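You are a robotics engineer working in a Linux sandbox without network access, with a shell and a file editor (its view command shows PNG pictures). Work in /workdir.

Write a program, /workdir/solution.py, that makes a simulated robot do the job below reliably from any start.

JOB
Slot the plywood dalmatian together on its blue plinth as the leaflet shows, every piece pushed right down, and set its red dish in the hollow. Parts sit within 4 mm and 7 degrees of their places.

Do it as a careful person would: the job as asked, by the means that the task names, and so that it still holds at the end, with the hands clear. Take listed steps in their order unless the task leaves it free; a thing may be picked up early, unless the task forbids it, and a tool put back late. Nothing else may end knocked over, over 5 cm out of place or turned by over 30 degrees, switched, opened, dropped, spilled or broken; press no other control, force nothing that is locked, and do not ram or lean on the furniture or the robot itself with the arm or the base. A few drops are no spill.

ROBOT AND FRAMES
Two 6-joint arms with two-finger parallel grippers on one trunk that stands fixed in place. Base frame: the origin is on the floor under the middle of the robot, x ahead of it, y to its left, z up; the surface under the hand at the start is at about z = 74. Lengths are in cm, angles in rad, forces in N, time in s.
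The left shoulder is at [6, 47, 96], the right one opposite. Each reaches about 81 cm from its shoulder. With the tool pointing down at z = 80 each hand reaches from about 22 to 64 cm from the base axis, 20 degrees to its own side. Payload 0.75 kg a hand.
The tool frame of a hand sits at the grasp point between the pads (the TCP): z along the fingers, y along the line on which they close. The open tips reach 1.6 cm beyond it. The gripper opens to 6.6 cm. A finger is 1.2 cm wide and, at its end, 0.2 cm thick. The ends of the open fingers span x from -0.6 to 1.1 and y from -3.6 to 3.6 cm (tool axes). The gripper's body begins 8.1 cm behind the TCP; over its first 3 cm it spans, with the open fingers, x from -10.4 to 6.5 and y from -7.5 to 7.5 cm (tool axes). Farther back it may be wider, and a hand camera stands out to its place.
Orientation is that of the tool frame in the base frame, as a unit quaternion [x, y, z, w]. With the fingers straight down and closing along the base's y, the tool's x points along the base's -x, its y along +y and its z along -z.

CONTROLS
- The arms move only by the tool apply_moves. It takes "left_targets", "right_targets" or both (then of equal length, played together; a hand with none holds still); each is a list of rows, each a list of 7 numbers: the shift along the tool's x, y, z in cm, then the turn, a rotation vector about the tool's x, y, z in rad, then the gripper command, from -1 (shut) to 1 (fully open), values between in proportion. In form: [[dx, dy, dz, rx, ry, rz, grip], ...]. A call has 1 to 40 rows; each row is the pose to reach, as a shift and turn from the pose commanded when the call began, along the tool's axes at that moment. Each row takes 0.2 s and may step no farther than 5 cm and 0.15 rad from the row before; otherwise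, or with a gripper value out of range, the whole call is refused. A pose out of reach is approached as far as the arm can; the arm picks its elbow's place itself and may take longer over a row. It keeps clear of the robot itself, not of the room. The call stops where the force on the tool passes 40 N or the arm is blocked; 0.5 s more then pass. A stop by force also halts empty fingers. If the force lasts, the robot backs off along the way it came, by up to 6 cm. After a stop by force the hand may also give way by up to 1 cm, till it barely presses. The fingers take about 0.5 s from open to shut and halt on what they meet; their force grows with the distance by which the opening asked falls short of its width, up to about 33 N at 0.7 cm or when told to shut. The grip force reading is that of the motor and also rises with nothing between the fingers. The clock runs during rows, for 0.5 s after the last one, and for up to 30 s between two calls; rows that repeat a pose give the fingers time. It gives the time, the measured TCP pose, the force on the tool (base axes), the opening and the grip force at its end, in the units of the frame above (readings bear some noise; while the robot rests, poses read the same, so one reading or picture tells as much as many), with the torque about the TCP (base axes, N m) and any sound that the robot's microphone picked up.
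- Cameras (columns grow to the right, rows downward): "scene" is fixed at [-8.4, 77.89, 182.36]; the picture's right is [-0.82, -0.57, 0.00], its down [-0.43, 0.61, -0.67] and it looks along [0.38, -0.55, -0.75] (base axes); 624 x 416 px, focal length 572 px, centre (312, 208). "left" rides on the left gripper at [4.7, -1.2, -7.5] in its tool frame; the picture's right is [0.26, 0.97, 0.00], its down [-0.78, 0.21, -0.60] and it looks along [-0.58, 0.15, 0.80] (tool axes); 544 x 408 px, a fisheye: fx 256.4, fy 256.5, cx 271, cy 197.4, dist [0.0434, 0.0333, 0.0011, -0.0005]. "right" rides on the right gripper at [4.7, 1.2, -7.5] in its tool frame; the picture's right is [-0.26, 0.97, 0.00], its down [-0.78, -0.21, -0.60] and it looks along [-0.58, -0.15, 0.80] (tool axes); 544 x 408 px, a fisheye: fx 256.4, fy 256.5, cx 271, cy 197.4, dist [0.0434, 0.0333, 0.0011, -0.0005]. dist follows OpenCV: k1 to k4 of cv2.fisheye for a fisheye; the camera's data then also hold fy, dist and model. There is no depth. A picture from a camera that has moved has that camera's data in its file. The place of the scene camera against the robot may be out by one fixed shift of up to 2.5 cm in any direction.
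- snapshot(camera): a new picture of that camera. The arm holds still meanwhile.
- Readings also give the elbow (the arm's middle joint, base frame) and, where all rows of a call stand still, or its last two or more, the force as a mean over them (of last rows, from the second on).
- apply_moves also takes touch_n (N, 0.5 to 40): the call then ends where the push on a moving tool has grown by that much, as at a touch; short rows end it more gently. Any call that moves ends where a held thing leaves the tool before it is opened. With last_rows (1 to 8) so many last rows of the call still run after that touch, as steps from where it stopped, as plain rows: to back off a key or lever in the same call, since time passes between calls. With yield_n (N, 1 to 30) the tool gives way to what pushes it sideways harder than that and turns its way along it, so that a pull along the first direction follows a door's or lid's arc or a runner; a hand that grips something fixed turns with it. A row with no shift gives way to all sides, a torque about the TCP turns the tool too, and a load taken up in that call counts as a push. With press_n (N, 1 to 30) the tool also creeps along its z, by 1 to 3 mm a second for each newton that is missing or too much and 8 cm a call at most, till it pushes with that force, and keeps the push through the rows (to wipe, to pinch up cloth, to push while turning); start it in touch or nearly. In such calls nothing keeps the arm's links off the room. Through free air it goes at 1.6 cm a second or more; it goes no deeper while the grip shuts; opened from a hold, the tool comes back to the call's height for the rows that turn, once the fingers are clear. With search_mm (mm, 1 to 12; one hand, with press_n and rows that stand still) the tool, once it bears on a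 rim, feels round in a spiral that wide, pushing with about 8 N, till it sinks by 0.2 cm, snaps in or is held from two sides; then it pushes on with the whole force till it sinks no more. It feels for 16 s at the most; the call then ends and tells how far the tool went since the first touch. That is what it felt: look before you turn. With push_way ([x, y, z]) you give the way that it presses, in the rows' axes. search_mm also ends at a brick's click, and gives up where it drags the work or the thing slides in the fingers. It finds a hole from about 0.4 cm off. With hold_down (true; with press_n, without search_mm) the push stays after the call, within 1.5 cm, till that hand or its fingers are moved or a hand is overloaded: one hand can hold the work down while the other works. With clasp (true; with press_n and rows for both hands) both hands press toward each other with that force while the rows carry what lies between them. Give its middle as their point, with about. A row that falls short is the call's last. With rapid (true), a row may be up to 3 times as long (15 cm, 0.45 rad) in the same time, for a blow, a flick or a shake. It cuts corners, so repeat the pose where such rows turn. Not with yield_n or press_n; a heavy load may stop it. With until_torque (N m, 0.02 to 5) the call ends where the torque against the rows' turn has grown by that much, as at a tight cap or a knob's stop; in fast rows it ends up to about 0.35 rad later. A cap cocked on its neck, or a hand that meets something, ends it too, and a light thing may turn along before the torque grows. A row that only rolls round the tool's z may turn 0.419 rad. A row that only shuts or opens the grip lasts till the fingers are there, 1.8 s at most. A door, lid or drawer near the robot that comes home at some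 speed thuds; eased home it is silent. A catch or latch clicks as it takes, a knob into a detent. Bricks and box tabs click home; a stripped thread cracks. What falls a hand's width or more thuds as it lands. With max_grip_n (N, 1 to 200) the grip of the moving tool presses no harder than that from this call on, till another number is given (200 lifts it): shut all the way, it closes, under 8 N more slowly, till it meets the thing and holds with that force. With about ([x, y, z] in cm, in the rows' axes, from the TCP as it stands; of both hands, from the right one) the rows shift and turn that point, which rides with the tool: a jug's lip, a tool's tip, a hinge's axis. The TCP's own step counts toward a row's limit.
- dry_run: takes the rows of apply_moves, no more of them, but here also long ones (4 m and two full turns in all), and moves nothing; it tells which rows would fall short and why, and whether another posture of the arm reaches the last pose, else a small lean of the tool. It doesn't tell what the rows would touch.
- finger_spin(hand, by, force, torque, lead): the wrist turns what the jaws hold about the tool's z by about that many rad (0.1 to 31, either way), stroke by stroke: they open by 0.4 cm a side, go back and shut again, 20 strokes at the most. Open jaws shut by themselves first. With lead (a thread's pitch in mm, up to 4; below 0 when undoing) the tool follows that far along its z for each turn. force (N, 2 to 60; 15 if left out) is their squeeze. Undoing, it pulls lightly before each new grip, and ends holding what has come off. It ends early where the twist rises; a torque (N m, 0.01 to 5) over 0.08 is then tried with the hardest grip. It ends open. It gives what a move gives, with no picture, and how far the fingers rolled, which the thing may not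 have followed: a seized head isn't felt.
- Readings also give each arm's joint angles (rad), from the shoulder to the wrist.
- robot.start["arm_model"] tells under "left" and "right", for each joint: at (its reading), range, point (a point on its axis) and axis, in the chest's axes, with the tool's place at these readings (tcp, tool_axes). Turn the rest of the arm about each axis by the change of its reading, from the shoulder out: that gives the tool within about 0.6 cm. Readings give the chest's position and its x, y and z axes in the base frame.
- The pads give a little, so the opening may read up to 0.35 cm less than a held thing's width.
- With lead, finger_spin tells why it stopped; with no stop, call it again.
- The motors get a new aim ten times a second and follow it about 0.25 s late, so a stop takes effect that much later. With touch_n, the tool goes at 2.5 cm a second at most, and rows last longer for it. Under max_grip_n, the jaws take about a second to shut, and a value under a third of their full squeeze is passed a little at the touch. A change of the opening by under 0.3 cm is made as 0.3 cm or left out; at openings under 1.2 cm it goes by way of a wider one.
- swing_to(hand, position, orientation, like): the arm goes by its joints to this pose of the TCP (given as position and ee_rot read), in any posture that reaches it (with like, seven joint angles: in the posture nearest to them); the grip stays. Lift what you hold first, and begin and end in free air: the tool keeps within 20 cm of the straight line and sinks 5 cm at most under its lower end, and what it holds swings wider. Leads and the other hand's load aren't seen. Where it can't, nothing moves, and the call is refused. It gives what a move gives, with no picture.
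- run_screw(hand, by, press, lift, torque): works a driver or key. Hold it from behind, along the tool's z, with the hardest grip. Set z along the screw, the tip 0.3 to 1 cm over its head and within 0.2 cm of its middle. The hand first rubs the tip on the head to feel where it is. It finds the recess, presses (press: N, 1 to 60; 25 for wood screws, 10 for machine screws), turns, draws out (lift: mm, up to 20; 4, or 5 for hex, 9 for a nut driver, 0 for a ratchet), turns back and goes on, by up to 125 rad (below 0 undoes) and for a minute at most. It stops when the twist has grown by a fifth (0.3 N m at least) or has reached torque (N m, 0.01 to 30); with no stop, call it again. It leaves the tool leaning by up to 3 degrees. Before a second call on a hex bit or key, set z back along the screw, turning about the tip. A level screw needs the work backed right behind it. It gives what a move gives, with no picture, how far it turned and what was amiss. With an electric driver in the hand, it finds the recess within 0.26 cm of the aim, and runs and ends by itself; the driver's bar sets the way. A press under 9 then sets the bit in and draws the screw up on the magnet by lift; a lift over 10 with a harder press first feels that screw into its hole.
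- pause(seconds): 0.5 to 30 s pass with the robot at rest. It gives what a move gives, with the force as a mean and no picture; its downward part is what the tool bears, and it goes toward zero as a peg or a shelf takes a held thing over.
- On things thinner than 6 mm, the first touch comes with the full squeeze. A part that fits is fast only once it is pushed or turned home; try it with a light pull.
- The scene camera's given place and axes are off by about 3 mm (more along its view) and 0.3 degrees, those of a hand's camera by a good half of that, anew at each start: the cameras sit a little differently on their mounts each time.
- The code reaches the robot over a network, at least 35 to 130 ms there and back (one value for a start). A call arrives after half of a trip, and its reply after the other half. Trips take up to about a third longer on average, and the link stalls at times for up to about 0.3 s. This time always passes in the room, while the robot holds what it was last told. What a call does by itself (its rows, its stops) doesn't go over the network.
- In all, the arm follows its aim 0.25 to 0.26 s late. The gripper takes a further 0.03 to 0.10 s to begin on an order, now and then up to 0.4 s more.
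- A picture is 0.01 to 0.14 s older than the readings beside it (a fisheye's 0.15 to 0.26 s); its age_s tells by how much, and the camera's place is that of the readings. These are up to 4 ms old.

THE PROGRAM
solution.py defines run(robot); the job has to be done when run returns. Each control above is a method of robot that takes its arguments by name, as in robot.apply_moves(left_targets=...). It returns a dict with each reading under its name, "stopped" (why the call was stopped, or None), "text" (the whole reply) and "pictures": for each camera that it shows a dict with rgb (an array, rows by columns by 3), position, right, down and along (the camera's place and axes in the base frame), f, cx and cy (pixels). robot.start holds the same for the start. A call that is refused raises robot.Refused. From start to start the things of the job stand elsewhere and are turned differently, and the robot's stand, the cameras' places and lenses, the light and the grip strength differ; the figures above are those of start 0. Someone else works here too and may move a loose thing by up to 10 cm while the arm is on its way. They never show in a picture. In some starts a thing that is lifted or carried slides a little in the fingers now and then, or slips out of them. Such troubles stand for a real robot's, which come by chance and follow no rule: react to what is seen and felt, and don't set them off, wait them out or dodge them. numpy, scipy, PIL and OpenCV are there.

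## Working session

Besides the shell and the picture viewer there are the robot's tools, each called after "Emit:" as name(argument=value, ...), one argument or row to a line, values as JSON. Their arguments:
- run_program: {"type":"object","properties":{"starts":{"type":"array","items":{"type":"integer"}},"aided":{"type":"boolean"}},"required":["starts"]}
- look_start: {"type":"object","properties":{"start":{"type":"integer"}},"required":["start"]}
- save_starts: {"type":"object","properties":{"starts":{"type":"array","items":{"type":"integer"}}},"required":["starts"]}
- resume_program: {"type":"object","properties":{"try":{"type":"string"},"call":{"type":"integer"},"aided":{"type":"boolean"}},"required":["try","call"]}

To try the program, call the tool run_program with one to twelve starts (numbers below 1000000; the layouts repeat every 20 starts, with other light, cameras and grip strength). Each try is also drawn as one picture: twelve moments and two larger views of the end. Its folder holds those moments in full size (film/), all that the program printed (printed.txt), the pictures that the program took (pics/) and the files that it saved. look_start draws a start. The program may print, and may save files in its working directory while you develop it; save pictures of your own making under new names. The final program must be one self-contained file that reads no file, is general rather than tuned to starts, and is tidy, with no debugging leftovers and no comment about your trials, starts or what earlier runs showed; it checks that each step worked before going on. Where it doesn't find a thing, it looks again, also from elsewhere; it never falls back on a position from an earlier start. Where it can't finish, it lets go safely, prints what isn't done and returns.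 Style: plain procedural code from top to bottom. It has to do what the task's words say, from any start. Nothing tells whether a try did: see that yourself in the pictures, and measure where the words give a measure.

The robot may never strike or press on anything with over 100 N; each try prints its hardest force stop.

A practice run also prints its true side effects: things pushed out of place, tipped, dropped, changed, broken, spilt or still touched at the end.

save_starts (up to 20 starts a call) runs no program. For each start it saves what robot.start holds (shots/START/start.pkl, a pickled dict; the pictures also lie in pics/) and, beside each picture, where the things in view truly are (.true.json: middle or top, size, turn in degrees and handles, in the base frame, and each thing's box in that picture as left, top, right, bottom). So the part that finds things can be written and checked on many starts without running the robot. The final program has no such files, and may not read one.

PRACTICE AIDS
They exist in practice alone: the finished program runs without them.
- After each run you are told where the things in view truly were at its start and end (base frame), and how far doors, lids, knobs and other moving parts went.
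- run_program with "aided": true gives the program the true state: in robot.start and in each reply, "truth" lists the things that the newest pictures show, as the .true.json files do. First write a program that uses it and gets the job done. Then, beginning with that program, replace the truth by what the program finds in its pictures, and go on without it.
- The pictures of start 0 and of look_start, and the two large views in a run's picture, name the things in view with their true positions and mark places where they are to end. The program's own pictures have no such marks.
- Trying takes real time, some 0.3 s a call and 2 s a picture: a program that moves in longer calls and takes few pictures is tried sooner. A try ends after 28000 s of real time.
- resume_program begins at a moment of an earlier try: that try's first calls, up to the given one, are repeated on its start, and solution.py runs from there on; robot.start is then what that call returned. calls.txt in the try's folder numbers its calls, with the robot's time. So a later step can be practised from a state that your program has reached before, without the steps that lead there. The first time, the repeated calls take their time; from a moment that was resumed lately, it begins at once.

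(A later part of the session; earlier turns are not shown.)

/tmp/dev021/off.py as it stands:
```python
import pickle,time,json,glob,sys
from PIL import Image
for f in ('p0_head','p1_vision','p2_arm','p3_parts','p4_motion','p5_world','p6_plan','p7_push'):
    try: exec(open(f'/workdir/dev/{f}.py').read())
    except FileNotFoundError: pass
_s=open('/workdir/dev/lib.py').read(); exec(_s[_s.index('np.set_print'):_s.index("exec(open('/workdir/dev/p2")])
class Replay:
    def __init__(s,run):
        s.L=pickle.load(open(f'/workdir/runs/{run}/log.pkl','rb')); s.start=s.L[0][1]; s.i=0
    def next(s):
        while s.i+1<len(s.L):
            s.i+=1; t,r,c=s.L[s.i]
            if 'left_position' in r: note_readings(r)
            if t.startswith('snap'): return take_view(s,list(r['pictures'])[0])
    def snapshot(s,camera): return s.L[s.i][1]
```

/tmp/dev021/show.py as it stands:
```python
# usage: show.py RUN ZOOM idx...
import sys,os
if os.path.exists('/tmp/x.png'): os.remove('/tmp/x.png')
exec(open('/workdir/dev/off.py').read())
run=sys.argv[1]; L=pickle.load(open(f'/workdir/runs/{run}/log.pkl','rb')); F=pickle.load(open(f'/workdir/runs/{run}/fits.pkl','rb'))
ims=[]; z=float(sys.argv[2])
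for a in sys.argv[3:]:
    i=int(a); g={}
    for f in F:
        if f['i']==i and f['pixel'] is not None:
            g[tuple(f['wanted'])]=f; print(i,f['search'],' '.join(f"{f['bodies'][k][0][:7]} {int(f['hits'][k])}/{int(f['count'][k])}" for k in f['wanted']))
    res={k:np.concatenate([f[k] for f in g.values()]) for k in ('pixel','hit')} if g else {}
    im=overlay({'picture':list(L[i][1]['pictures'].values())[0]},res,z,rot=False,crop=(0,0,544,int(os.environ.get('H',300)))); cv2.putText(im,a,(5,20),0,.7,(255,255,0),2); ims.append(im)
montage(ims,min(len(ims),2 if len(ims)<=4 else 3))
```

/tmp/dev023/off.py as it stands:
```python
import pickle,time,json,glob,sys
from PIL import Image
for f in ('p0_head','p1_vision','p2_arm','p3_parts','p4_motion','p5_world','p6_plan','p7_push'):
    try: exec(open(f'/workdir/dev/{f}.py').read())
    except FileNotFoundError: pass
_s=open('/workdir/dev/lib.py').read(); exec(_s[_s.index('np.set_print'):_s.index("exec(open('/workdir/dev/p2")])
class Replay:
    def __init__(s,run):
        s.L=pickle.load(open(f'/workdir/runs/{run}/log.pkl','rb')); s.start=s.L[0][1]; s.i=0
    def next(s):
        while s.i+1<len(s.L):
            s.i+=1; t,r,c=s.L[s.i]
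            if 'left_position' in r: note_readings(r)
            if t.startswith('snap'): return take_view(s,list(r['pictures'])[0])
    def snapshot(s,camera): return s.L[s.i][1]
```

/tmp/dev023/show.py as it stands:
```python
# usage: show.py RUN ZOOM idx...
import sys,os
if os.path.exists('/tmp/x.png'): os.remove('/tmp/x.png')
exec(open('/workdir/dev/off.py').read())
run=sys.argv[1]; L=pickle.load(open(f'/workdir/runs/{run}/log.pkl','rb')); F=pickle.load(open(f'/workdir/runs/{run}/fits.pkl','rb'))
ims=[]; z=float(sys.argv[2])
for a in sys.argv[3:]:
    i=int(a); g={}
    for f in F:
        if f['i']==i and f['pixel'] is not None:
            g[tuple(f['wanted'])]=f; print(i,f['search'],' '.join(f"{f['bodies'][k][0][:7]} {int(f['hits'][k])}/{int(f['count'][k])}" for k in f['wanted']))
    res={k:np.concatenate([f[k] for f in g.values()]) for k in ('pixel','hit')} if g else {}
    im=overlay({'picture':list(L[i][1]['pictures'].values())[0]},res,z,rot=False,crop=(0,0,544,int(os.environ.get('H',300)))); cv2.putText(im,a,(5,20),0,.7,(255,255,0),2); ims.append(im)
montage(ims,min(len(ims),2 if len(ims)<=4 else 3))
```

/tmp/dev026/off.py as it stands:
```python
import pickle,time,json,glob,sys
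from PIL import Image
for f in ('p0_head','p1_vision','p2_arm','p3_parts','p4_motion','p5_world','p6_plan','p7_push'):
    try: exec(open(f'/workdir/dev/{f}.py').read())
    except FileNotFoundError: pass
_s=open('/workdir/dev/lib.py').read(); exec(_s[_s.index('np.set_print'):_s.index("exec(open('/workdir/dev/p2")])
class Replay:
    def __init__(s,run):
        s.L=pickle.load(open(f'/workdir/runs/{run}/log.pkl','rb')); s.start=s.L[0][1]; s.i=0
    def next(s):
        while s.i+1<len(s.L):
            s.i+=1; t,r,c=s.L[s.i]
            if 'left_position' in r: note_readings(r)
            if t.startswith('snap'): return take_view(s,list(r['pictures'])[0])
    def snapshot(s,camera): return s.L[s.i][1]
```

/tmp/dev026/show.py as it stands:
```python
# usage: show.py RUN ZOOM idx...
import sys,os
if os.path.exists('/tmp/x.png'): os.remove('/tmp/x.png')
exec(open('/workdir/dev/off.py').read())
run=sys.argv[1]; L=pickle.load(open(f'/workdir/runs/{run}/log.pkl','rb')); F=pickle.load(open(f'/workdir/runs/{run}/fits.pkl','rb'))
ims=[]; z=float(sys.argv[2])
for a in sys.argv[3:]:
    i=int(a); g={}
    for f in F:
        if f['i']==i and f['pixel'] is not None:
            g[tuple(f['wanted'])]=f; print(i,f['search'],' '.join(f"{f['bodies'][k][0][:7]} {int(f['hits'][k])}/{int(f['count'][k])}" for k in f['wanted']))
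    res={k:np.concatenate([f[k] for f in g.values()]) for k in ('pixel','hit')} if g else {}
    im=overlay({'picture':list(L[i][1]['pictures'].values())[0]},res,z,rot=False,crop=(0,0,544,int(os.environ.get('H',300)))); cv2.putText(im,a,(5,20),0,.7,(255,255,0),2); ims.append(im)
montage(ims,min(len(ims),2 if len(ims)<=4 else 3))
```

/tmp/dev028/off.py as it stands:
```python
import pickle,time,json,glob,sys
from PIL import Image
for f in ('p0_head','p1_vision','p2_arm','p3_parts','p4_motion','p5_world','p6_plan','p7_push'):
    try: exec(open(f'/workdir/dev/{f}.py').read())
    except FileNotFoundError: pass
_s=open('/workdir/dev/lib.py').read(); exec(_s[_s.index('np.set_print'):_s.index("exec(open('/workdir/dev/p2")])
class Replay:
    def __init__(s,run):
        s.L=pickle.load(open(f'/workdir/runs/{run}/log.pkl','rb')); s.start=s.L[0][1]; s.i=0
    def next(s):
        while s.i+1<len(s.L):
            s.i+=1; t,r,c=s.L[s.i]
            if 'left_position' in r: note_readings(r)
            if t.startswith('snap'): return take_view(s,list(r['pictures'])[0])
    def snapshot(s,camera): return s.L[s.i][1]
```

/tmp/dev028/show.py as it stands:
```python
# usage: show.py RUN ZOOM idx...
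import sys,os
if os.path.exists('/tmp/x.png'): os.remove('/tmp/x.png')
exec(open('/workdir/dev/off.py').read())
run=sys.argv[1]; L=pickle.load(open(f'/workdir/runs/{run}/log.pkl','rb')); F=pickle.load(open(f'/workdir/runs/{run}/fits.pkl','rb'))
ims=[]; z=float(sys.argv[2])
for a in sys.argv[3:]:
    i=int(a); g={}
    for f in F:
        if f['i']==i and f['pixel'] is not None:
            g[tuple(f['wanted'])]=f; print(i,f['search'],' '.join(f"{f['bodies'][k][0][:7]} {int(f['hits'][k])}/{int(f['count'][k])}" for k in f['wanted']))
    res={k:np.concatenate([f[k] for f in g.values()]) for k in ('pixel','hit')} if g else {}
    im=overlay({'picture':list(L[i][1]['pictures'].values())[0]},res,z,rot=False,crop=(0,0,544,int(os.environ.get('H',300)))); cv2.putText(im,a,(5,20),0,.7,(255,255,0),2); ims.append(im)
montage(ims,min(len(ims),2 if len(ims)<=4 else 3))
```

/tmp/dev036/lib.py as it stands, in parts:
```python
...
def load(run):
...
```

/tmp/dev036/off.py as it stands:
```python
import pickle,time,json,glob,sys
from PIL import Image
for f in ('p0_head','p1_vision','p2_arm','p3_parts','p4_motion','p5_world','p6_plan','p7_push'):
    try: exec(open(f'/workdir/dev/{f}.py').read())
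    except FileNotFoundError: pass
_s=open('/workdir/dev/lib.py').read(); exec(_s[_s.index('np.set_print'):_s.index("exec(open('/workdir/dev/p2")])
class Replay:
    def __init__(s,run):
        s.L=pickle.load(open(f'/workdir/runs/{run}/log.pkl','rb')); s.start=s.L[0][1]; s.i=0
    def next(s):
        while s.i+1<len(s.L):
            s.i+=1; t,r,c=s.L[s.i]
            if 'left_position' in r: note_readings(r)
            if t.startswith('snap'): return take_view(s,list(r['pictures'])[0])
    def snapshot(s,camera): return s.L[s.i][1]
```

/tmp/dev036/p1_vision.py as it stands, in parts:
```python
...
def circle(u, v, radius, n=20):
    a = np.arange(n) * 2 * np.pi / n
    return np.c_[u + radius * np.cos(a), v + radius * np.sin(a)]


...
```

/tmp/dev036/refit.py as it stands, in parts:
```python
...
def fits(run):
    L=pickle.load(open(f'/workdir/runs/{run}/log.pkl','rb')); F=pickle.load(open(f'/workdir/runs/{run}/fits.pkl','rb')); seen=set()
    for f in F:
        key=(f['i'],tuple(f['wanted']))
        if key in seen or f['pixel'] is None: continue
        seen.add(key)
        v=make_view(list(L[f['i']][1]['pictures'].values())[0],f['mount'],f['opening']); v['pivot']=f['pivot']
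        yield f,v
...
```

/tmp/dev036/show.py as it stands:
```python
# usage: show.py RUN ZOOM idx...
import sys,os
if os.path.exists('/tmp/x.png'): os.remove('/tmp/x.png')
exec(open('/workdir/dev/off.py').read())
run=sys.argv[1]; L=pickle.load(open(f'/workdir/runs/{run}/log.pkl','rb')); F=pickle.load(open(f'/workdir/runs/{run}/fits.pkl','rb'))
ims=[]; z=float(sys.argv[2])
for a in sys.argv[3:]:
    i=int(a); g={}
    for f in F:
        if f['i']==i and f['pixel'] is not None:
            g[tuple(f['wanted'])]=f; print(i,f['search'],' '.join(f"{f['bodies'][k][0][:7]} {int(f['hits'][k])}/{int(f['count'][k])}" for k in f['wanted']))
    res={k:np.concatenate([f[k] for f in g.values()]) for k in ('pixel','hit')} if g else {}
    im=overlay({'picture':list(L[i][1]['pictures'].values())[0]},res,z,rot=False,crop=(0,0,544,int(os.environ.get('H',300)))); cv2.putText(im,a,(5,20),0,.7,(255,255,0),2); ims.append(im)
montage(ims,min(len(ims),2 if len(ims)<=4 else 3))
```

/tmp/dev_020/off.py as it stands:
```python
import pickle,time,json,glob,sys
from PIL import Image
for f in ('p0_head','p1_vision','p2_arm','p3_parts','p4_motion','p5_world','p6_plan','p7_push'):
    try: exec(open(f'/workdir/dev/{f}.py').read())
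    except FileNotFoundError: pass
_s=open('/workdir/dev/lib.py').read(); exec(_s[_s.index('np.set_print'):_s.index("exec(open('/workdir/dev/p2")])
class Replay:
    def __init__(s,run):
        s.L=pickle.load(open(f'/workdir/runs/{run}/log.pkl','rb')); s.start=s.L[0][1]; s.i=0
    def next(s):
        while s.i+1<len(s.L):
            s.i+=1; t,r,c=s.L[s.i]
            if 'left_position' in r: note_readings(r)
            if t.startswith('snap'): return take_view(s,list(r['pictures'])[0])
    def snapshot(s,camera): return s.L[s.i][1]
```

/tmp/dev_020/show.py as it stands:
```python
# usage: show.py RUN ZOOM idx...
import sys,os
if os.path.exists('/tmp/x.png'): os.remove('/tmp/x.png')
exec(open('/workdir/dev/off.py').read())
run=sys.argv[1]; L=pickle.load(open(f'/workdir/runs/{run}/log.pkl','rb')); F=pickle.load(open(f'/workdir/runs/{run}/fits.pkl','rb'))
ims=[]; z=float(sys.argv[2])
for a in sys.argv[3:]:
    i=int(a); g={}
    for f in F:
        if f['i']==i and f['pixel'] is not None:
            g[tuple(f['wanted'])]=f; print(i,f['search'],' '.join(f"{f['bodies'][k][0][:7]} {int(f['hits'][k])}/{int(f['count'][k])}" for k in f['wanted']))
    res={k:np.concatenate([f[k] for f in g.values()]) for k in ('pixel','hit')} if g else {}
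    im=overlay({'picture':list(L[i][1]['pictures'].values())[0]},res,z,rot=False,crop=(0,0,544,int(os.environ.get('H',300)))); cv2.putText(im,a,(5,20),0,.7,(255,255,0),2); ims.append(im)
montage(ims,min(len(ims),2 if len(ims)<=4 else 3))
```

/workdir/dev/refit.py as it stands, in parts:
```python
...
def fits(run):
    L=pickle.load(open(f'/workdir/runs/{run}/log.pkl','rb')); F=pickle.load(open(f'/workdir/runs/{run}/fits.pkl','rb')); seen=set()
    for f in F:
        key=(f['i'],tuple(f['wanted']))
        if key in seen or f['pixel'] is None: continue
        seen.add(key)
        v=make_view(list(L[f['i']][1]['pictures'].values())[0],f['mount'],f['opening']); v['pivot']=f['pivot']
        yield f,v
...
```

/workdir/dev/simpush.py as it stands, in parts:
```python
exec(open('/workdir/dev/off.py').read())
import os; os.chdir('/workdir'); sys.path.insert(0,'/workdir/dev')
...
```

```bash
cd /workdir && sed -n 246,300p runs/037_start125/debug.txt | cut -c1-180; sed -n 348,381p runs/037_start125/debug.txt | cut -c1-180; cat dev/ev.py
```

```text
##### small rib b 283
===== small rib b (25, 16.7, array([1.64, 4.29, 0.  ])) 553.20 284
rack #285 [365/386] 0.87 False
at grip [-0.   -0.1  -0.08  0.03  0.5   0.03]
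opening 0.27
  held #289 [26/32] 0 0.82 [-0.03  0.02  0.02  0.   -0.03 -0.23]
  held #291 [29/34] 0.04 0.82 [ 0.61 -0.28 -0.04  0.11 -0.14  9.37]
  dog #291 [1423/1471] [[ 0.03 -0.01 -0.02]] [[-0.1   0.62  5.33]] [0.96]
  held #293 [28/33] 0 0.87 [ 0.61 -0.29 -0.06  0.2  -0.22  9.42]
  dog #293 [1305/1353] [[0.06 0.   0.  ]] [[ 0.01 -0.01  3.67]] [0.97]
settled 4.15 [[-0.03  0.08  3.98]] 296
down 3.53 [[-0.01 -0.06  3.6 ]] [0.6, -1.4, 2.9]
down 2.92 [[ 0.1  -0.04  3.  ]] [0.3, -0.6, 2.6]
down 2.30 [[0.14 0.01 2.4 ]] [1.0, -2.5, 1.9]
  held #299 [28/38] 0 0.74 [ 0.62 -0.29 -0.05  0.21 -0.24  9.4 ]
  dog #299 [1302/1367] [[0.22 0.03 0.03]] [[0.14 0.   2.4 ]] [0.97]
settled 2.30 [[-0.09 -0.03  2.4 ]] 300
down 1.53 [[-0.01 -0.3   2.21]] [-0.8, -0.7, 6.3]
MISS 2.21
  held #302 [28/32] 0 0.88 [ 0.61 -0.29 -0.05  0.24 -0.26  9.35]
  dog #302 [1316/1365] [[ 0.23 -0.01  0.02]] [[0.17 0.29 2.3 ]] [0.98]
settled 2.56 [[0.12 0.02 2.62]] 304
down 1.92 [[-0.03 -0.07  2.12]] [0.1, -0.2, 3.9]
down 1.28 [[ 0.08 -0.38  2.23]] [-0.7, -0.1, 9.3]
MISS 2.23
  held #307 [33/35] 0 0.94 [ 0.61 -0.29 -0.06  0.25 -0.27  9.32]
  dog #307 [1305/1363] [[ 0.25 -0.01  0.02]] [[ 0.19 -0.11  2.55]] [0.98]
settled 2.58 [[-0.05  0.01  2.53]] 309
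down 1.93 [[-0.06 -0.1   2.14]] [-0.3, -1.1, 4.4]
down 1.29 [[ 0.03 -0.37  2.24]] [-1.5, 1.7, 8.2]
MISS 2.24
  held #312 [30/33] 0 0.90 [ 0.61 -0.29 -0.06  0.31 -0.29  9.31]
  dog #312 [1319/1371] [[ 0.24 -0.02  0.02]] [[0.18 0.02 2.45]] [0.98]
settled 2.59 [[-0.07 -0.05  2.65]] 314
down 1.94 [[-0.05 -0.09  2.08]] [0.2, -2.3, 4.1]
down 1.29 [[ 0.02 -0.34  2.18]] [-2.2, 0.3, 7.6]
MISS 2.18
  held #317 [31/37] 0 0.85 [ 0.61 -0.29 -0.06  0.33 -0.29  9.26]
  dog #317 [1333/1383] [[ 0.29 -0.01  0.01]] [[0.24 0.1  2.48]] [0.98]
settled 2.53 [[ 0.02 -0.05  2.5 ]] 319
down 1.69 [[ 0.03 -0.2   2.19]] [0.0, -0.2, 6.8]
MISS 2.19
  held #321 [31/34] 0 0.92 [ 0.61 -0.29 -0.06  0.35 -0.3   9.23]
  dog #321 [1291/1344] [[ 0.11 -0.04 -0.  ]] [[ 0.06 -0.21  2.52]] [0.97]
settled 2.54 [[-0.01 -0.01  2.44]] 323
down 1.69 [[ 0.08 -0.14  2.15]] [-2.2, 1.7, 7.9]
MISS 2.15
  held #325 [32/39] 0 0.83 [ 0.6  -0.29 -0.05  0.37 -0.3   9.18]
  dog #325 [1297/1362] [[ 0.22 -0.02  0.02]] [[ 0.16 -0.07  2.57]] [0.97]
settled 2.50 [[-0.04 -0.02  2.42]] 327
down 1.67 [[ 0.03 -0.12  2.09]] [0.2, -0.4, 6.0]
MISS 2.09
  held #329 [30/33] 0 0.90 [ 0.6  -0.29 -0.05  0.39 -0.32  9.15]
  dog #329 [1325/1375] [[ 0.14 -0.03  0.01]] [[0.08 0.24 2.39]] [0.98]
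settled 2.44 [[0.09 0.01 2.53]] 332
  held #377 [28/38] 0 0.75 [ 0.54 -0.29 -0.06  0.54 -0.49  8.48]
  dog #377 [168/173] [] [[ 0.01 -0.05  1.8 ]] []
settled 1.82 [[ 0.09 -0.08  1.85]] 379
down 1.21 [[ 0.17 -0.05  1.28]] [-3.2, 2.4, 2.1]
down 0.61 [[ 0.04 -0.04  0.62]] [0.7, -2.3, 4.2]
down 0.00 [[ 0.1  -0.01  0.32]] [-0.4, -1.3, 7.9]
press [[0.11 0.01 0.31]] [-1.1, -1.8, 15.9]
  held #383 [18/19] 0.02 0.92 [ 0.01 -0.01  0.04 -0.04 -0.02  0.08]
  dog #383 [140/185] [] [[-0.01 -0.01  0.63]] []
relaxed [[ 0.12 -0.08  0.69]] [4.0, -2.9, -2.5]
===== small rib b (25, 16.9, array([1.64, 4.29, 0.  ])) 742.20 389
rack #389 [266/282] 0.85 False
at grip [-0.06 -0.04 -0.07  0.08  0.13 -0.15]
opening 0.27
  held #394 [30/33] 0 0.91 [ 0.08 -0.06 -0.01  0.07 -0.05  0.5 ]
  held #396 [29/31] 0.02 0.92 [ 0.09 -0.06 -0.02  0.1  -0.08  0.58]
  dog #396 [1381/1435] [[ 0.11 -0.04 -0.03]] [[-0.08  0.18  5.49]] [0.97]
  held #398 [27/29] 0 0.90 [ 0.09 -0.06 -0.02  0.22 -0.17  0.53]
  dog #398 [1402/1447] [[ 0.07 -0.04 -0.03]] [[-0.02  0.    4.18]] [0.97]
settled 4.15 [[-0.05  0.04  4.21]] 400
down 3.53 [[0.01 0.   3.52]] [0.3, -1.1, 3.2]
down 2.92 [[0.01 0.04 2.81]] [0.3, -0.3, 2.4]
down 2.30 [[ 0.09 -0.03  2.31]] [1.0, -0.4, 2.6]
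  held #403 [28/30] 0.04 0.90 [ 0.08 -0.06 -0.02  0.27 -0.24  0.34]
  dog #403 [1350/1406] [[ 0.07 -0.04 -0.01]] [[ 0.13 -0.05  2.28]] [0.96]
settled 2.30 [[ 0.05 -0.    2.3 ]] 404
down 1.53 [[0.07 0.   1.54]] [0.0, -1.1, 2.0]
down 0.77 [[0.18 0.1  0.61]] [0.0, 0.2, 1.9]
down 0.00 [[ 0.22  0.01 -0.01]] [1.4, -1.1, 3.0]
press [[ 0.27 -0.08 -0.04]] [-1.7, 1.9, 5.8]
  held #408 [31/33] 0 0.95 [ 0.07 -0.06 -0.02  0.25 -0.22  0.28]
  dog #408 [1076/1145] [[ 0.22 -0.05  0.01]] [[ 0.22 -0.1  -0.02]] [0.96]
relaxed [[-0.04 -0.04 -0.02]] [-5.7, 6.2, 2.5]
placed #412 [1426/1486] 0.92 [-0.    0.1   0.01  0.36  0.23  0.16]
# usage: ev.py RUN first last hand names...
import pickle,numpy as np,sys
run,a,b,h=sys.argv[1],int(sys.argv[2]),int(sys.argv[3]),sys.argv[4]
L=pickle.load(open(f'/workdir/runs/{run}/log.pkl','rb'))
for i,(t,r,c) in enumerate(L):
    if a<=i<=b:
        if t!='apply_moves': print(i,'snap'); continue
        print(i,r[h+'_position'],r[h+'_force'],r[h+'_gripper_width'],*[f"| {n} {x['centre']} y{x['yaw']:.0f} t{x['tilt']}" for n in sys.argv[5:] for x in r.get('truth',[]) if n in x['name'].split()[-1:] or x['name']==n],'STOP' if r['stopped'] else '')
```

```bash
cd /workdir && cat > /tmp/tr.py <<'EOF'
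# tr.py RUN first last names... : truth in plinth axes
import pickle,numpy as np,sys
run,a,b=sys.argv[1],int(sys.argv[2]),int(sys.argv[3])
L=pickle.load(open(f'/workdir/runs/{run}/log.pkl','rb'))
P=None
for i,(t,r,c) in enumerate(L):
    tr=r.get('truth',[])
    for x in tr:
        if 'plinth' in x['name']: P=x
    if a<=i<=b and t=='apply_moves':
        y=np.radians(P['yaw']); R=np.array([[np.cos(y),np.sin(y)],[-np.sin(y),np.cos(y)]])
        s=f"{i} P{P['centre']} y{P['yaw']:.0f} t{P['tilt']} "
        for n in sys.argv[4:]:
            for x in tr:
                if x['name'].endswith(n):
                    uv=R@(np.array(x['centre'][:2])-P['centre'][:2])
                    if np.abs(uv[1])<7 and np.abs(uv[0])<16: s+=f"| {n[:4]} {uv[0]:.2f} {uv[1]:+.2f} {x['centre'][2]} y{(x['yaw']-P['yaw']+45)%90-45:.0f} t{x['tilt']} "
        print(s, *[r[h+'_force'] for h in ('left','right') if r[h+'_gripper_width']<5])
EOF
python3 /tmp/tr.py 037_start125 290 330 backbone "small rib" "front legs"; H=260 python3 dev/show.py 037_start125 1.3 293 299 302 403
```

```text
290 P[37.4, -3.6, 75.4] y26 t0 | back -0.36 -0.05 86.0 y0 t0 | smal 2.46 +0.02 85.2 y0 t0 | smal 4.56 +0.45 90.2 y1 t2 | fron -6.39 -0.11 81.1 y0 t0  [1.4, -0.8, 1.6] [0.6, -0.6, 0.8]
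292 P[37.4, -3.6, 75.4] y26 t0 | back -0.36 -0.05 86.0 y0 t0 | smal 2.55 -0.02 85.2 y0 t0 | smal 4.70 -0.18 88.6 y0 t8 | fron -6.39 -0.11 81.1 y0 t0  [5.4, -7.9, -0.9] [-0.2, -0.6, -0.6]
294 P[37.4, -3.6, 75.4] y26 t0 | back -0.36 -0.05 86.0 y0 t0 | smal 2.46 +0.02 85.2 y0 t0 | smal 4.70 -0.18 89.3 y0 t8 | fron -6.39 -0.11 81.1 y0 t0  [0.2, -0.5, 2.9] [0.6, 0.1, 0.2]
295 P[37.4, -3.6, 75.4] y26 t0 | back -0.36 -0.05 86.0 y0 t0 | smal 2.46 +0.02 85.2 y0 t0 | smal 4.74 -0.09 88.9 y0 t8 | fron -6.39 -0.11 81.1 y0 t0  [-0.5, -0.7, 1.5] [0.0, 0.3, 0.2]
296 P[37.4, -3.6, 75.4] y26 t0 | back -0.22 -0.00 86.0 y0 t0 | smal 2.55 -0.02 85.2 y0 t0 | smal 4.74 -0.31 88.5 y0 t8 | fron -6.26 -0.06 81.1 y0 t1  [0.6, -1.4, 2.9] [-0.5, -0.5, 0.0]
297 P[37.4, -3.6, 75.4] y26 t0 | back -0.13 -0.05 86.0 y0 t0 | smal 2.68 +0.03 85.2 y0 t0 | smal 4.88 -0.26 87.9 y0 t8 | fron -6.17 -0.11 81.1 y0 t2  [0.3, -0.6, 2.6] [0.0, 0.0, 0.0]
298 P[37.4, -3.6, 75.4] y26 t0 | back -0.13 -0.05 86.0 y0 t0 | smal 2.77 -0.02 85.2 y0 t0 | smal 4.92 -0.18 87.3 y0 t8 | fron -6.17 -0.11 81.1 y0 t2  [1.0, -2.5, 1.9] [0.6, 0.5, -0.2]
300 P[37.4, -3.6, 75.4] y26 t0 | back -0.04 -0.31 86.1 y0 t2 | smal 2.78 -0.24 85.3 y0 t2 | smal 4.97 -0.53 87.1 y0 t9 | fron -6.12 -0.24 81.2 y0 t3  [-0.8, -0.7, 6.3] [-0.1, 0.1, 0.7]
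301 P[37.4, -3.6, 75.4] y26 t0 | back -0.13 -0.05 86.0 y0 t0 | smal 2.64 -0.06 85.2 y0 t0 | smal 4.92 +0.05 87.2 y0 t8 | fron -6.17 -0.11 81.1 y0 t2  [-2.4, 2.5, 1.6] [0.4, 0.6, -0.2]
303 P[37.4, -3.6, 75.4] y26 t0 | back 0.09 -0.04 86.1 y0 t1 | smal 2.86 -0.06 85.3 y0 t1 | smal 5.14 -0.17 87.6 y1 t8 | fron -6.08 -0.15 81.3 y0 t3  [-0.3, -1.4, 2.7] [0.4, -1.3, 0.4]
304 P[37.4, -3.6, 75.4] y26 t0 | back -0.04 -0.09 86.0 y0 t0 | smal 2.73 -0.11 85.2 y0 t0 | smal 4.97 -0.31 87.1 y0 t9 | fron -6.17 -0.11 81.1 y0 t2  [0.1, -0.2, 3.9] [0.2, 0.5, 0.3]
305 P[37.4, -3.6, 75.4] y26 t0 | back 0.09 -0.49 86.1 y1 t2 | smal 2.82 -0.37 85.3 y1 t2 | smal 5.06 -0.58 87.2 y0 t10 | fron -6.08 -0.37 81.3 y0 t4  [-0.7, -0.1, 9.3] [0.1, -0.2, -1.3]
306 P[37.4, -3.6, 75.4] y26 t0 | back -0.04 -0.09 86.0 y0 t0 | smal 2.77 -0.02 85.2 y0 t0 | smal 4.97 -0.31 87.5 y0 t9 | fron -6.17 -0.11 81.1 y0 t2  [-0.3, -1.5, 3.9] [-0.3, 0.8, 0.8]
308 P[37.4, -3.6, 75.4] y26 t0 | back -0.04 -0.09 86.0 y0 t0 | smal 2.77 -0.02 85.2 y0 t0 | smal 5.01 -0.22 87.5 y0 t9 | fron -6.17 -0.11 81.1 y0 t2  [-0.1, 0.0, 2.2] [0.4, -0.1, 0.3]
309 P[37.4, -3.6, 75.4] y26 t0 | back -0.04 -0.09 86.0 y0 t0 | smal 2.73 -0.11 85.2 y0 t0 | smal 4.97 -0.31 87.1 y0 t9 | fron -6.17 -0.11 81.1 y0 t2  [-0.3, -1.1, 4.4] [0.4, -0.8, 0.1]
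310 P[37.4, -3.6, 75.4] y26 t0 | back 0.09 -0.49 86.1 y1 t2 | smal 2.78 -0.46 85.3 y1 t2 | smal 5.02 -0.67 87.2 y0 t10 | fron -6.08 -0.37 81.3 y0 t4  [-1.5, 1.7, 8.2] [-0.1, 1.2, -0.5]
311 P[37.4, -3.6, 75.4] y26 t0 | back -0.04 -0.09 86.0 y0 t0 | smal 2.68 +0.03 85.2 y0 t0 | smal 4.92 -0.18 87.4 y0 t9 | fron -6.17 -0.11 81.1 y0 t2  [-0.2, -1.1, 2.8] [-0.4, -0.3, -1.0]
313 P[37.4, -3.6, 75.4] y26 t0 | back -0.04 -0.09 86.0 y0 t0 | smal 2.77 -0.02 85.2 y0 t0 | smal 5.01 -0.22 87.6 y0 t9 | fron -6.13 -0.02 81.2 y0 t3  [-0.2, -0.9, 2.4] [-0.2, 0.2, -0.7]
314 P[37.4, -3.6, 75.4] y26 t0 | back 0.05 -0.13 86.0 y0 t0 | smal 2.77 -0.02 85.2 y0 t0 | smal 5.01 -0.22 87.0 y0 t9 | fron -6.17 -0.11 81.1 y0 t3  [0.2, -2.3, 4.1] [0.3, -0.1, -0.4]
315 P[37.4, -3.6, 75.4] y26 t0 | back 0.14 -0.40 86.1 y1 t2 | smal 2.82 -0.37 85.3 y1 t2 | smal 5.10 -0.49 87.1 y0 t10 | fron -6.03 -0.28 81.2 y0 t4  [-2.2, 0.3, 7.6] [-0.1, -0.2, 0.6]
316 P[37.4, -3.6, 75.4] y26 t0 | back -0.04 -0.09 86.0 y1 t0 | smal 2.77 -0.02 85.2 y1 t0 | smal 5.06 -0.13 87.4 y0 t9 | fron -6.17 -0.11 81.2 y0 t3  [-0.8, -0.3, 3.3] [0.3, 0.2, 0.3]
318 P[37.4, -3.6, 75.4] y26 t0 | back -0.04 -0.09 86.0 y0 t0 | smal 2.77 -0.02 85.2 y0 t0 | smal 5.01 -0.44 87.5 y0 t9 | fron -6.17 -0.11 81.1 y0 t2  [0.5, -1.1, 2.5] [0.0, 0.1, 0.3]
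319 P[37.4, -3.6, 75.4] y26 t0 | back 0.00 -0.22 86.0 y0 t1 | smal 2.78 -0.24 85.2 y0 t1 | smal 4.97 -0.53 87.1 y0 t9 | fron -6.17 -0.11 81.2 y0 t3  [0.0, -0.2, 6.8] [-0.7, 0.0, -1.4]
320 P[37.4, -3.6, 75.4] y26 t0 | back -0.27 -0.09 86.0 y0 t0 | smal 2.55 -0.02 85.2 y0 t0 | smal 4.79 -0.44 87.5 y0 t9 | fron -6.26 -0.06 81.1 y0 t1  [0.2, -0.9, 2.8] [-0.4, -0.4, -0.2]
322 P[37.4, -3.6, 75.4] y26 t0 | back -0.13 -0.05 86.0 y0 t0 | smal 2.64 -0.06 85.2 y0 t0 | smal 4.92 -0.40 87.4 y0 t8 | fron -6.26 -0.06 81.1 y0 t2  [0.0, -0.6, 2.5] [-0.5, 0.2, 0.7]
323 P[37.4, -3.6, 75.4] y26 t0 | back 0.00 -0.22 86.0 y0 t1 | smal 2.73 -0.11 85.2 y0 t1 | smal 5.01 -0.44 87.1 y0 t9 | fron -6.17 -0.11 81.2 y0 t3  [-2.2, 1.7, 7.9] [1.0, 1.2, -0.5]
324 P[37.4, -3.6, 75.4] y26 t0 | back -0.13 -0.05 86.0 y0 t0 | smal 2.68 +0.03 85.2 y0 t0 | smal 4.97 -0.31 87.5 y0 t9 | fron -6.17 -0.11 81.1 y0 t2  [-0.2, -1.4, 1.8] [0.3, -1.4, 0.0]
326 P[37.4, -3.6, 75.4] y26 t0 | back -0.13 -0.05 86.0 y0 t0 | smal 2.64 -0.06 85.2 y0 t0 | smal 4.83 -0.13 87.4 y0 t8 | fron -6.26 -0.06 81.1 y0 t2  [0.5, -1.4, 2.1] [-0.2, 0.1, 0.3]
327 P[37.4, -3.6, 75.4] y26 t0 | back -0.09 -0.18 86.0 y0 t1 | smal 2.69 -0.20 85.2 y0 t1 | smal 4.88 -0.26 87.1 y0 t9 | fron -6.17 -0.11 81.1 y0 t2  [0.2, -0.4, 6.0] [0.0, 0.0, -0.1]
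328 P[37.4, -3.6, 75.4] y26 t0 | back -0.27 -0.09 86.0 y0 t0 | smal 2.55 -0.02 85.2 y0 t0 | smal 4.79 +0.00 87.3 y0 t8 | fron -6.26 -0.06 81.1 y0 t1  [-0.6, 0.5, 1.9] [-0.4, -0.3, -1.1]
330 P[37.4, -3.6, 75.4] y26 t0 | back -0.13 -0.05 86.0 y0 t0 | smal 2.64 -0.06 85.2 y0 t0 | smal 4.92 -0.18 87.2 y0 t8 | fron -6.17 -0.11 81.1 y0 t2  [-0.7, 1.8, 1.9] [-0.1, 0.4, 0.4]
293 False small r 28/33
293 False small r 15/29
293 True small r 29/33
293 False plinth 42/46 hind le 203/213 front l 86/86 large r 149/150 small r 82/93 large r 174/176 large r 176/181 backbon 390/404 dish 0/0
299 False small r 28/38
299 False small r 20/31
299 True small r 28/39
299 True small r 29/39
299 True small r 31/39
299 False plinth 45/51 hind le 214/222 front l 100/103 large r 163/167 small r 72/87 large r 193/204 large r 183/188 backbon 327/338 dish 2/3
302 False small r 28/32
302 False small r 20/29
302 True small r 29/32
302 False plinth 52/59 hind le 223/230 front l 116/120 large r 162/163 small r 74/82 large r 186/197 large r 178/182 backbon 314/320 dish 7/7
403 False small r 27/31
403 False small r 28/32
403 True small r 28/30
403 False plinth 48/60 hind le 221/230 front l 142/145 large r 178/180 small r 73/81 large r 192/195 large r 172/178 backbon 321/333 dish 0/0
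```

View /tmp/x.png

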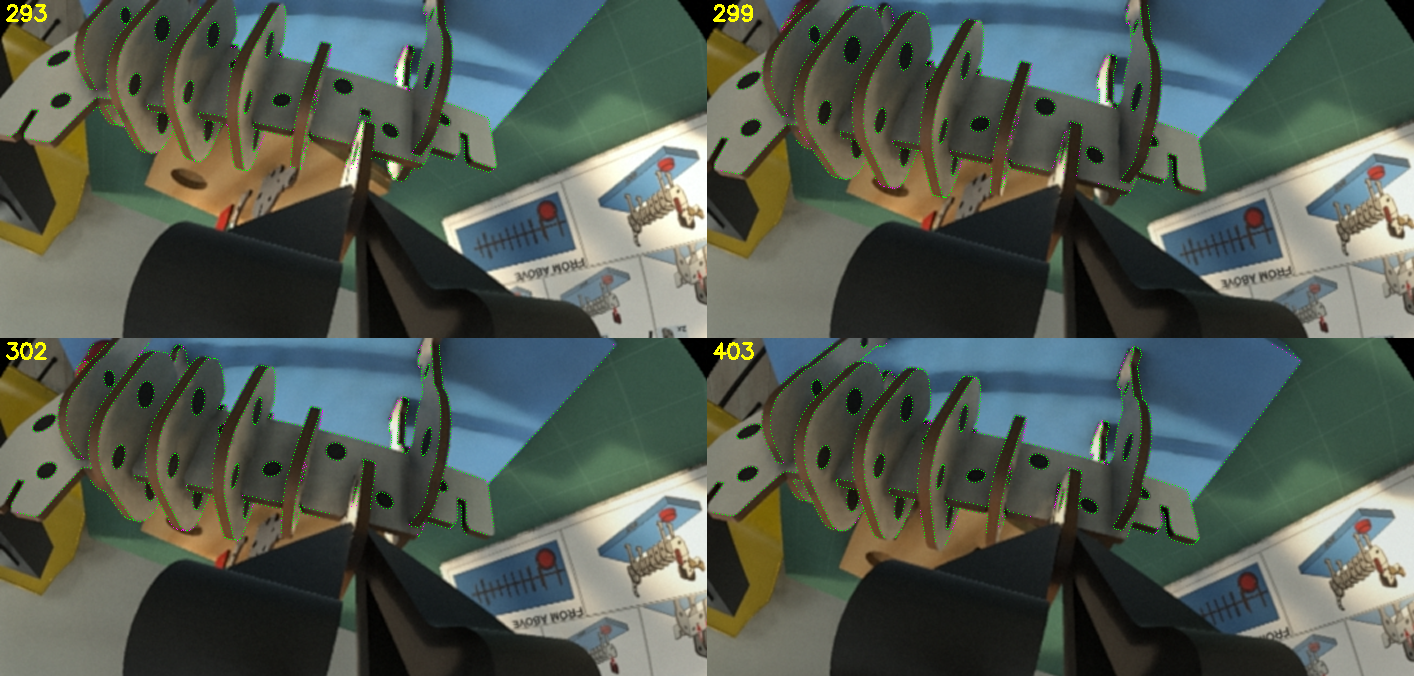

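```bash
cd /workdir && cat > /tmp/hz.py <<'EOF'
# hz.py RUN zoom idx... : raw crop and each held fit
import sys,os
exec(open('/workdir/dev/off.py').read())
run=sys.argv[1]; L=pickle.load(open(f'/workdir/runs/{run}/log.pkl','rb')); F=pickle.load(open(f'/workdir/runs/{run}/fits.pkl','rb'))
z=int(sys.argv[2]); rows=[]
for a in sys.argv[3:]:
    i=int(a); rgb=list(L[i][1]['pictures'].values())[0]['rgb']
    fs=[f for f in F if f['i']==i and f['pixel'] is not None and len(f['wanted'])==1 and not f['sigma'].any()][:3]
    P=np.concatenate([f['pixel'] for f in fs]); c=(P.min(0)+P.max(0))/2; x0,y0=int(c[0]-28),int(c[1]-45)
    base=cv2.resize(rgb[y0:y0+90,x0:x0+56],None,fx=z,fy=z,interpolation=cv2.INTER_CUBIC)
    row=[base.copy()]; cv2.putText(row[0],a,(5,20),0,.7,(255,255,0),2)
    for f in fs[:2] if len(fs)<3 else [fs[0],fs[2]]:
        im=base.copy()
        for p,h in zip(f['pixel'],f['hit']): cv2.circle(im,(int((p[0]-x0+.5)*z),int((p[1]-y0+.5)*z)),1,(0,255,0) if h else (255,0,255),-1)
        k=f['wanted'][0]; cv2.putText(im,f"{f['hits'][k]:.0f}/{f['count'][k]:.0f}",(5,20),0,.7,(255,255,0),2); row.append(im)
    while len(row)<3: row.append(base*0)
    rows.append(np.hstack(row))
if len(rows)%2: rows.append(rows[0]*0)
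Image.fromarray(np.vstack([np.hstack(rows[k:k+2]) for k in range(0,len(rows),2)])).save('/tmp/x.png')
EOF
python3 /tmp/hz.py 037_start125 5 289 291 293 396
```

```text
(no output)
```

View /tmp/x.png

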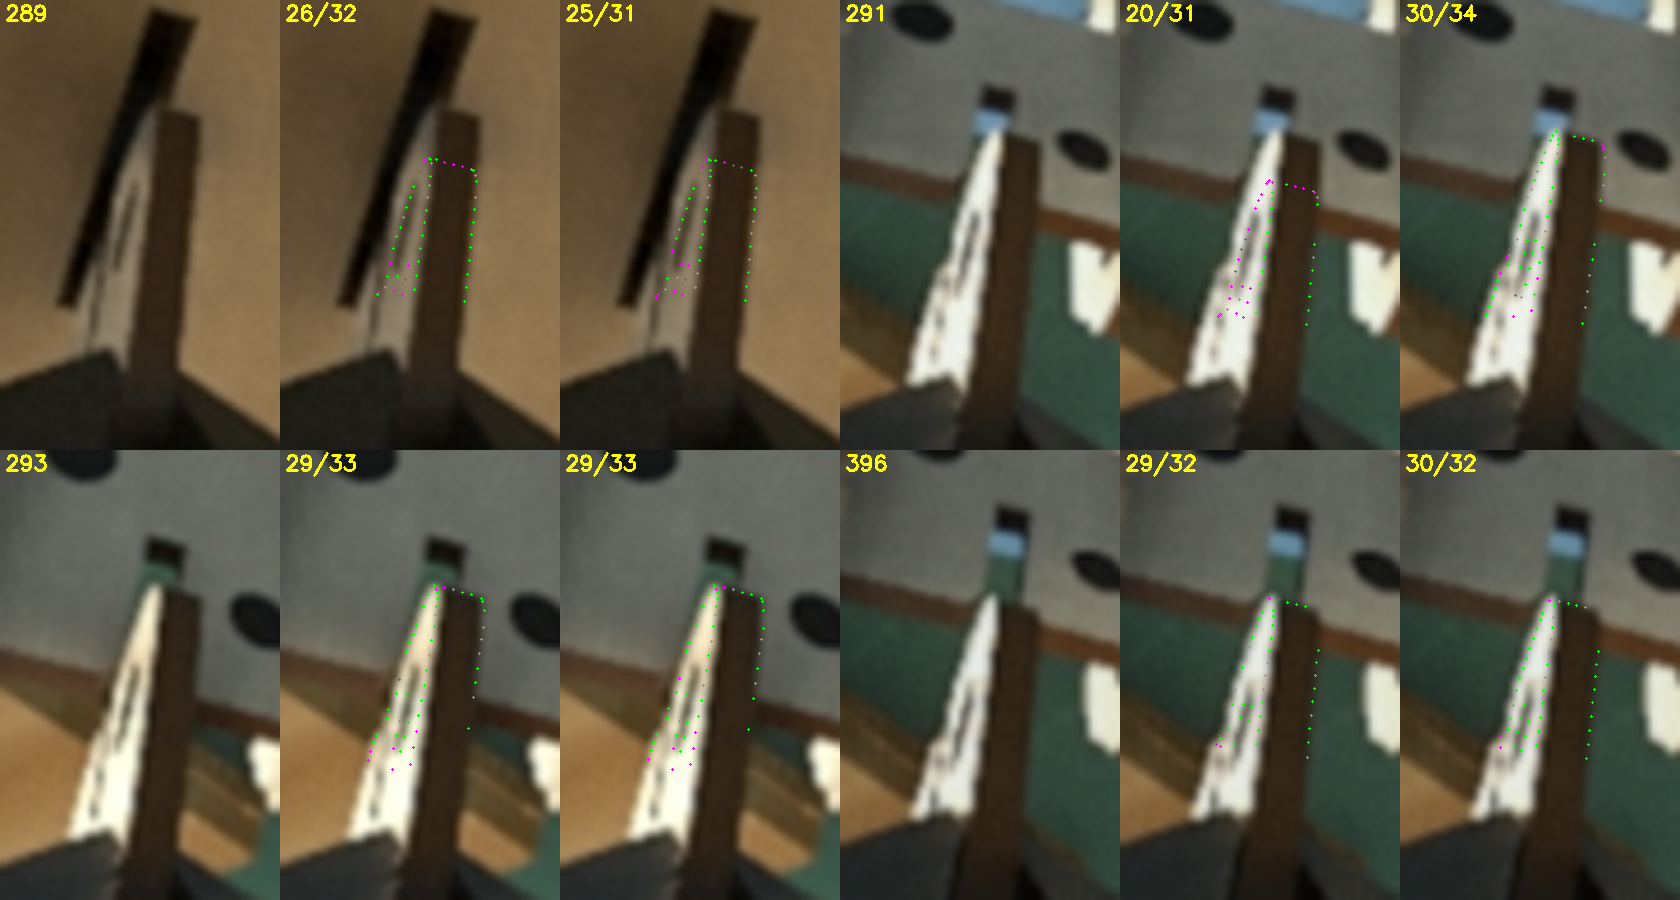

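```bash
cd /workdir && sed -n 360,400p runs/037_start133/debug.txt | cut -c1-140; python3 /tmp/tr.py 037_start133 418 445 backbone "small rib" | cut -c1-190
```

```text
##### small rib b 412
===== small rib b (25, 23.4, array([1.64, 4.29, 0.  ])) 779.00 413
rack #414 [337/357] 0.91 False
at grip [ 0.04  0.02 -0.03 -0.1   0.12 -0.45]
opening 0.28
  held #419 [24/29] 0.04 0.78 [ 0.09 -0.05 -0.01  0.05 -0.01  1.33]
  held #421 [22/26] 0.02 0.81 [ 0.    0.    0.03 -0.05 -0.01  0.03]
  dog #421 [1324/1409] [[ 0.01 -0.03 -0.02]] [[-0.46 -0.08  5.59]] [0.91]
  held #423 [19/24] 0 0.79 [ 0.02 -0.02  0.02  0.   -0.03  0.17]
  dog #423 [1321/1413] [[ 0.   -0.03 -0.01]] [[0.06 0.04 4.06]] [0.92]
settled 4.15 [[0.06 0.07 4.07]] 424
down 3.53 [[0.13 0.04 3.58]] [0.3, -0.2, 1.3]
down 2.92 [[ 0.14 -0.01  3.02]] [1.5, -0.3, 2.8]
down 2.30 [[ 0.14 -0.07  2.43]] [0.3, -1.7, 3.2]
  held #427 [31/33] 0.10 0.84 [ 0.48 -0.42 -0.03  0.04 -0.02  5.02]
  dog #427 [1272/1351] [[ 0.09 -0.02 -0.01]] [[0.07 0.24 2.  ]] [0.96]
settled 2.30 [[-0.02 -0.05  2.38]] 430
down 1.53 [[ 0.03 -0.07  1.94]] [0.3, -1.1, 3.0]
  held #432 [36/38] 0 0.95 [ 0.47 -0.42 -0.04  0.13 -0.06  4.85]
down 1.04 [[ 0.31 -0.21  1.94]] [0.9, -0.6, 7.7]
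MISS 1.94
  held #434 [33/34] 0 0.97 [ 0.46 -0.42 -0.04  0.16 -0.04  4.81]
  dog #434 [1303/1368] [[ 0.07 -0.07  0.01]] [[0.15 0.07 2.35]] [0.96]
settled 2.35 [[-0.1   0.04  2.38]] 436
down 1.57 [[-0.08 -0.07  1.92]] [-0.1, 1.1, 2.1]
  held #438 [35/39] 0 0.90 [ 0.46 -0.42 -0.04  0.18 -0.05  4.76]
down 1.02 [[ 0.26 -0.23  1.92]] [-0.7, 1.1, 4.2]
MISS 1.92
  held #440 [32/34] 0 0.96 [ 0.46 -0.42 -0.04  0.25 -0.07  4.72]
  dog #440 [1275/1346] [[ 0.12 -0.1   0.02]] [[0.12 0.04 2.27]] [0.96]
settled 2.35 [[0.09 0.1  2.54]] 442
down 1.57 [[ 0.25 -0.18  2.24]] [1.4, 0.9, 5.4]
  held #444 [36/41] 0 0.88 [ 0.45 -0.43 -0.04  0.28 -0.09  4.71]
down 1.34 [[ 0.3  -0.29  2.27]] [-0.3, 3.0, 8.7]
MISS 2.27
  held #446 [34/35] 0 0.97 [ 0.45 -0.43 -0.04  0.32 -0.1   4.67]
  dog #446 [1298/1367] [[ 0.11 -0.1   0.01]] [[0.11 0.01 2.57]] [0.97]
settled 2.62 [[0.1  0.05 2.77]] 448
down 1.97 [[ 0.12 -0.07  2.3 ]] [1.1, -0.6, 2.6]
  held #450 [32/35] 0 0.90 [ 0.45 -0.43 -0.04  0.37 -0.15  4.66]
down 1.40 [[ 0.32 -0.3   2.25]] [1.2, -0.2, 9.1]
418 P[33.9, -1.8, 75.4] y4 t0 | back -0.41 -0.07 86.0 y0 t0 | smal 2.40 -0.07 85.2 y0 t0  [0.4, 0.1, -4.1] [-0.5, -0.2, -0.3]
420 P[33.9, -1.8, 75.4] y4 t0 | back -0.41 -0.07 86.0 y0 t0 | smal 2.40 -0.07 85.2 y0 t0 | smal 4.11 +0.01 90.2 y0 t4  [0.9, -0.8, 2.2] [-0.4, 0.2, 0.0]
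422 P[33.9, -1.8, 75.4] y4 t0 | back -0.41 -0.07 86.0 y0 t0 | smal 2.40 -0.07 85.2 y0 t0 | smal 4.62 +0.08 88.7 y0 t5  [-0.4, -0.6, 2.6] [0.1, -0.1, 0.5]
424 P[33.9, -1.8, 75.4] y4 t0 | back -0.31 -0.08 86.0 y0 t0 | smal 2.50 -0.07 85.2 y0 t0 | smal 4.72 +0.07 88.2 y0 t5  [0.3, -0.2, 1.3] [-1.2, -0.3, 1.0]
425 P[33.9, -1.8, 75.4] y4 t0 | back -0.31 -0.08 86.0 y0 t0 | smal 2.50 -0.07 85.2 y0 t0 | smal 4.72 +0.07 87.6 y1 t5  [1.5, -0.3, 2.8] [-0.4, 0.2, -0.6]
426 P[33.9, -1.8, 75.4] y4 t0 | back -0.31 -0.08 86.0 y0 t0 | smal 2.50 -0.07 85.2 y0 t0 | smal 4.71 -0.03 87.0 y1 t5  [0.3, -1.7, 3.2] [-0.6, -0.2, -1.1]
428 P[33.9, -1.8, 75.4] y4 t0 | back -0.21 -0.09 86.0 y0 t1 | smal 2.60 -0.08 85.2 y0 t1 | smal 4.80 -0.24 86.8 y1 t1  [2.8, -3.7, 1.7] [-0.3, 0.6, 0.4]
429 P[33.9, -1.8, 75.4] y4 t0 | back -0.31 -0.08 86.0 y0 t0 | smal 2.50 -0.07 85.2 y0 t0 | smal 4.79 -0.33 87.4 y0 t1  [1.2, -1.5, 0.6] [0.0, 0.4, -0.7]
430 P[33.9, -1.8, 75.4] y4 t0 | back -0.21 -0.09 86.0 y0 t1 | smal 2.60 -0.08 85.2 y0 t1 | smal 4.79 -0.33 87.0 y0 t1  [0.3, -1.1, 3.0] [0.1, 0.1, -0.3]
431 P[33.9, -1.8, 75.4] y4 t0 | back 0.09 -0.21 86.0 y0 t0 | smal 2.89 -0.20 85.2 y0 t0 | smal 5.08 -0.46 87.0 y0 t1  [0.9, -0.6, 7.7] [0.2, -0.3, 0.3]
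433 P[33.9, -1.8, 75.4] y4 t0 | back -0.31 -0.18 86.0 y0 t0 | smal 2.49 -0.17 85.2 y0 t0 | smal 4.80 -0.24 87.4 y0 t1  [1.1, -1.3, 1.5] [-0.6, -1.1, -0.2]
435 P[33.9, -1.8, 75.4] y4 t0 | back -0.41 -0.17 86.0 y-1 t1 | smal 2.39 -0.27 85.2 y-1 t1 | smal 4.59 -0.32 87.4 y0 t1  [1.6, -2.6, 1.0] [-0.6, 0.0, 0.3]
436 P[33.9, -1.8, 75.4] y4 t0 | back -0.41 -0.07 86.0 y0 t0 | smal 2.41 +0.03 85.2 y0 t0 | smal 4.68 -0.43 87.0 y0 t0  [-0.1, 1.1, 2.1] [-0.7, 0.0, 1.1]
437 P[33.9, -1.8, 75.4] y4 t0 | back -0.01 -0.10 86.0 y0 t0 | smal 2.70 -0.09 85.2 y0 t0 | smal 4.97 -0.55 87.0 y0 t1  [-0.7, 1.1, 4.2] [0.3, -0.9, -0.5]
439 P[33.9, -1.8, 75.4] y4 t0 | back -0.31 -0.18 86.0 y0 t1 | smal 2.49 -0.17 85.2 y0 t1 | smal 4.80 -0.24 87.3 y0 t1  [0.0, -0.4, 2.0] [-0.2, 0.3, 1.3]
441 P[33.9, -1.8, 75.4] y4 t0 | back -0.41 -0.17 86.0 y-1 t1 | smal 2.39 -0.17 85.2 y-1 t1 | smal 4.90 -0.24 87.6 y0 t1  [-0.6, 1.2, 1.2] [-0.1, 0.3, -0.4]
442 P[33.9, -1.8, 75.4] y4 t0 | back -0.33 -0.38 86.1 y-2 t1 | smal 2.48 -0.37 85.3 y-2 t1 | smal 4.97 -0.55 87.3 y0 t0  [1.4, 0.9, 5.4] [-0.4, -0.2, 0.3]
443 P[33.9, -1.8, 75.4] y4 t0 | back -0.24 -0.58 86.1 y-1 t1 | smal 2.57 -0.58 85.3 y-1 t1 | smal 5.07 -0.66 87.3 y0 t1  [-0.3, 3.0, 8.7] [0.4, 0.2, -0.4]
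445 P[33.9, -1.8, 75.4] y4 t0 | back -0.31 -0.18 86.0 y-1 t1 | smal 2.49 -0.17 85.2 y-1 t1 | smal 4.80 -0.24 87.6 y0 t1  [-0.1, 0.3, 1.7] [0.4, -0.2, -0.6]
```

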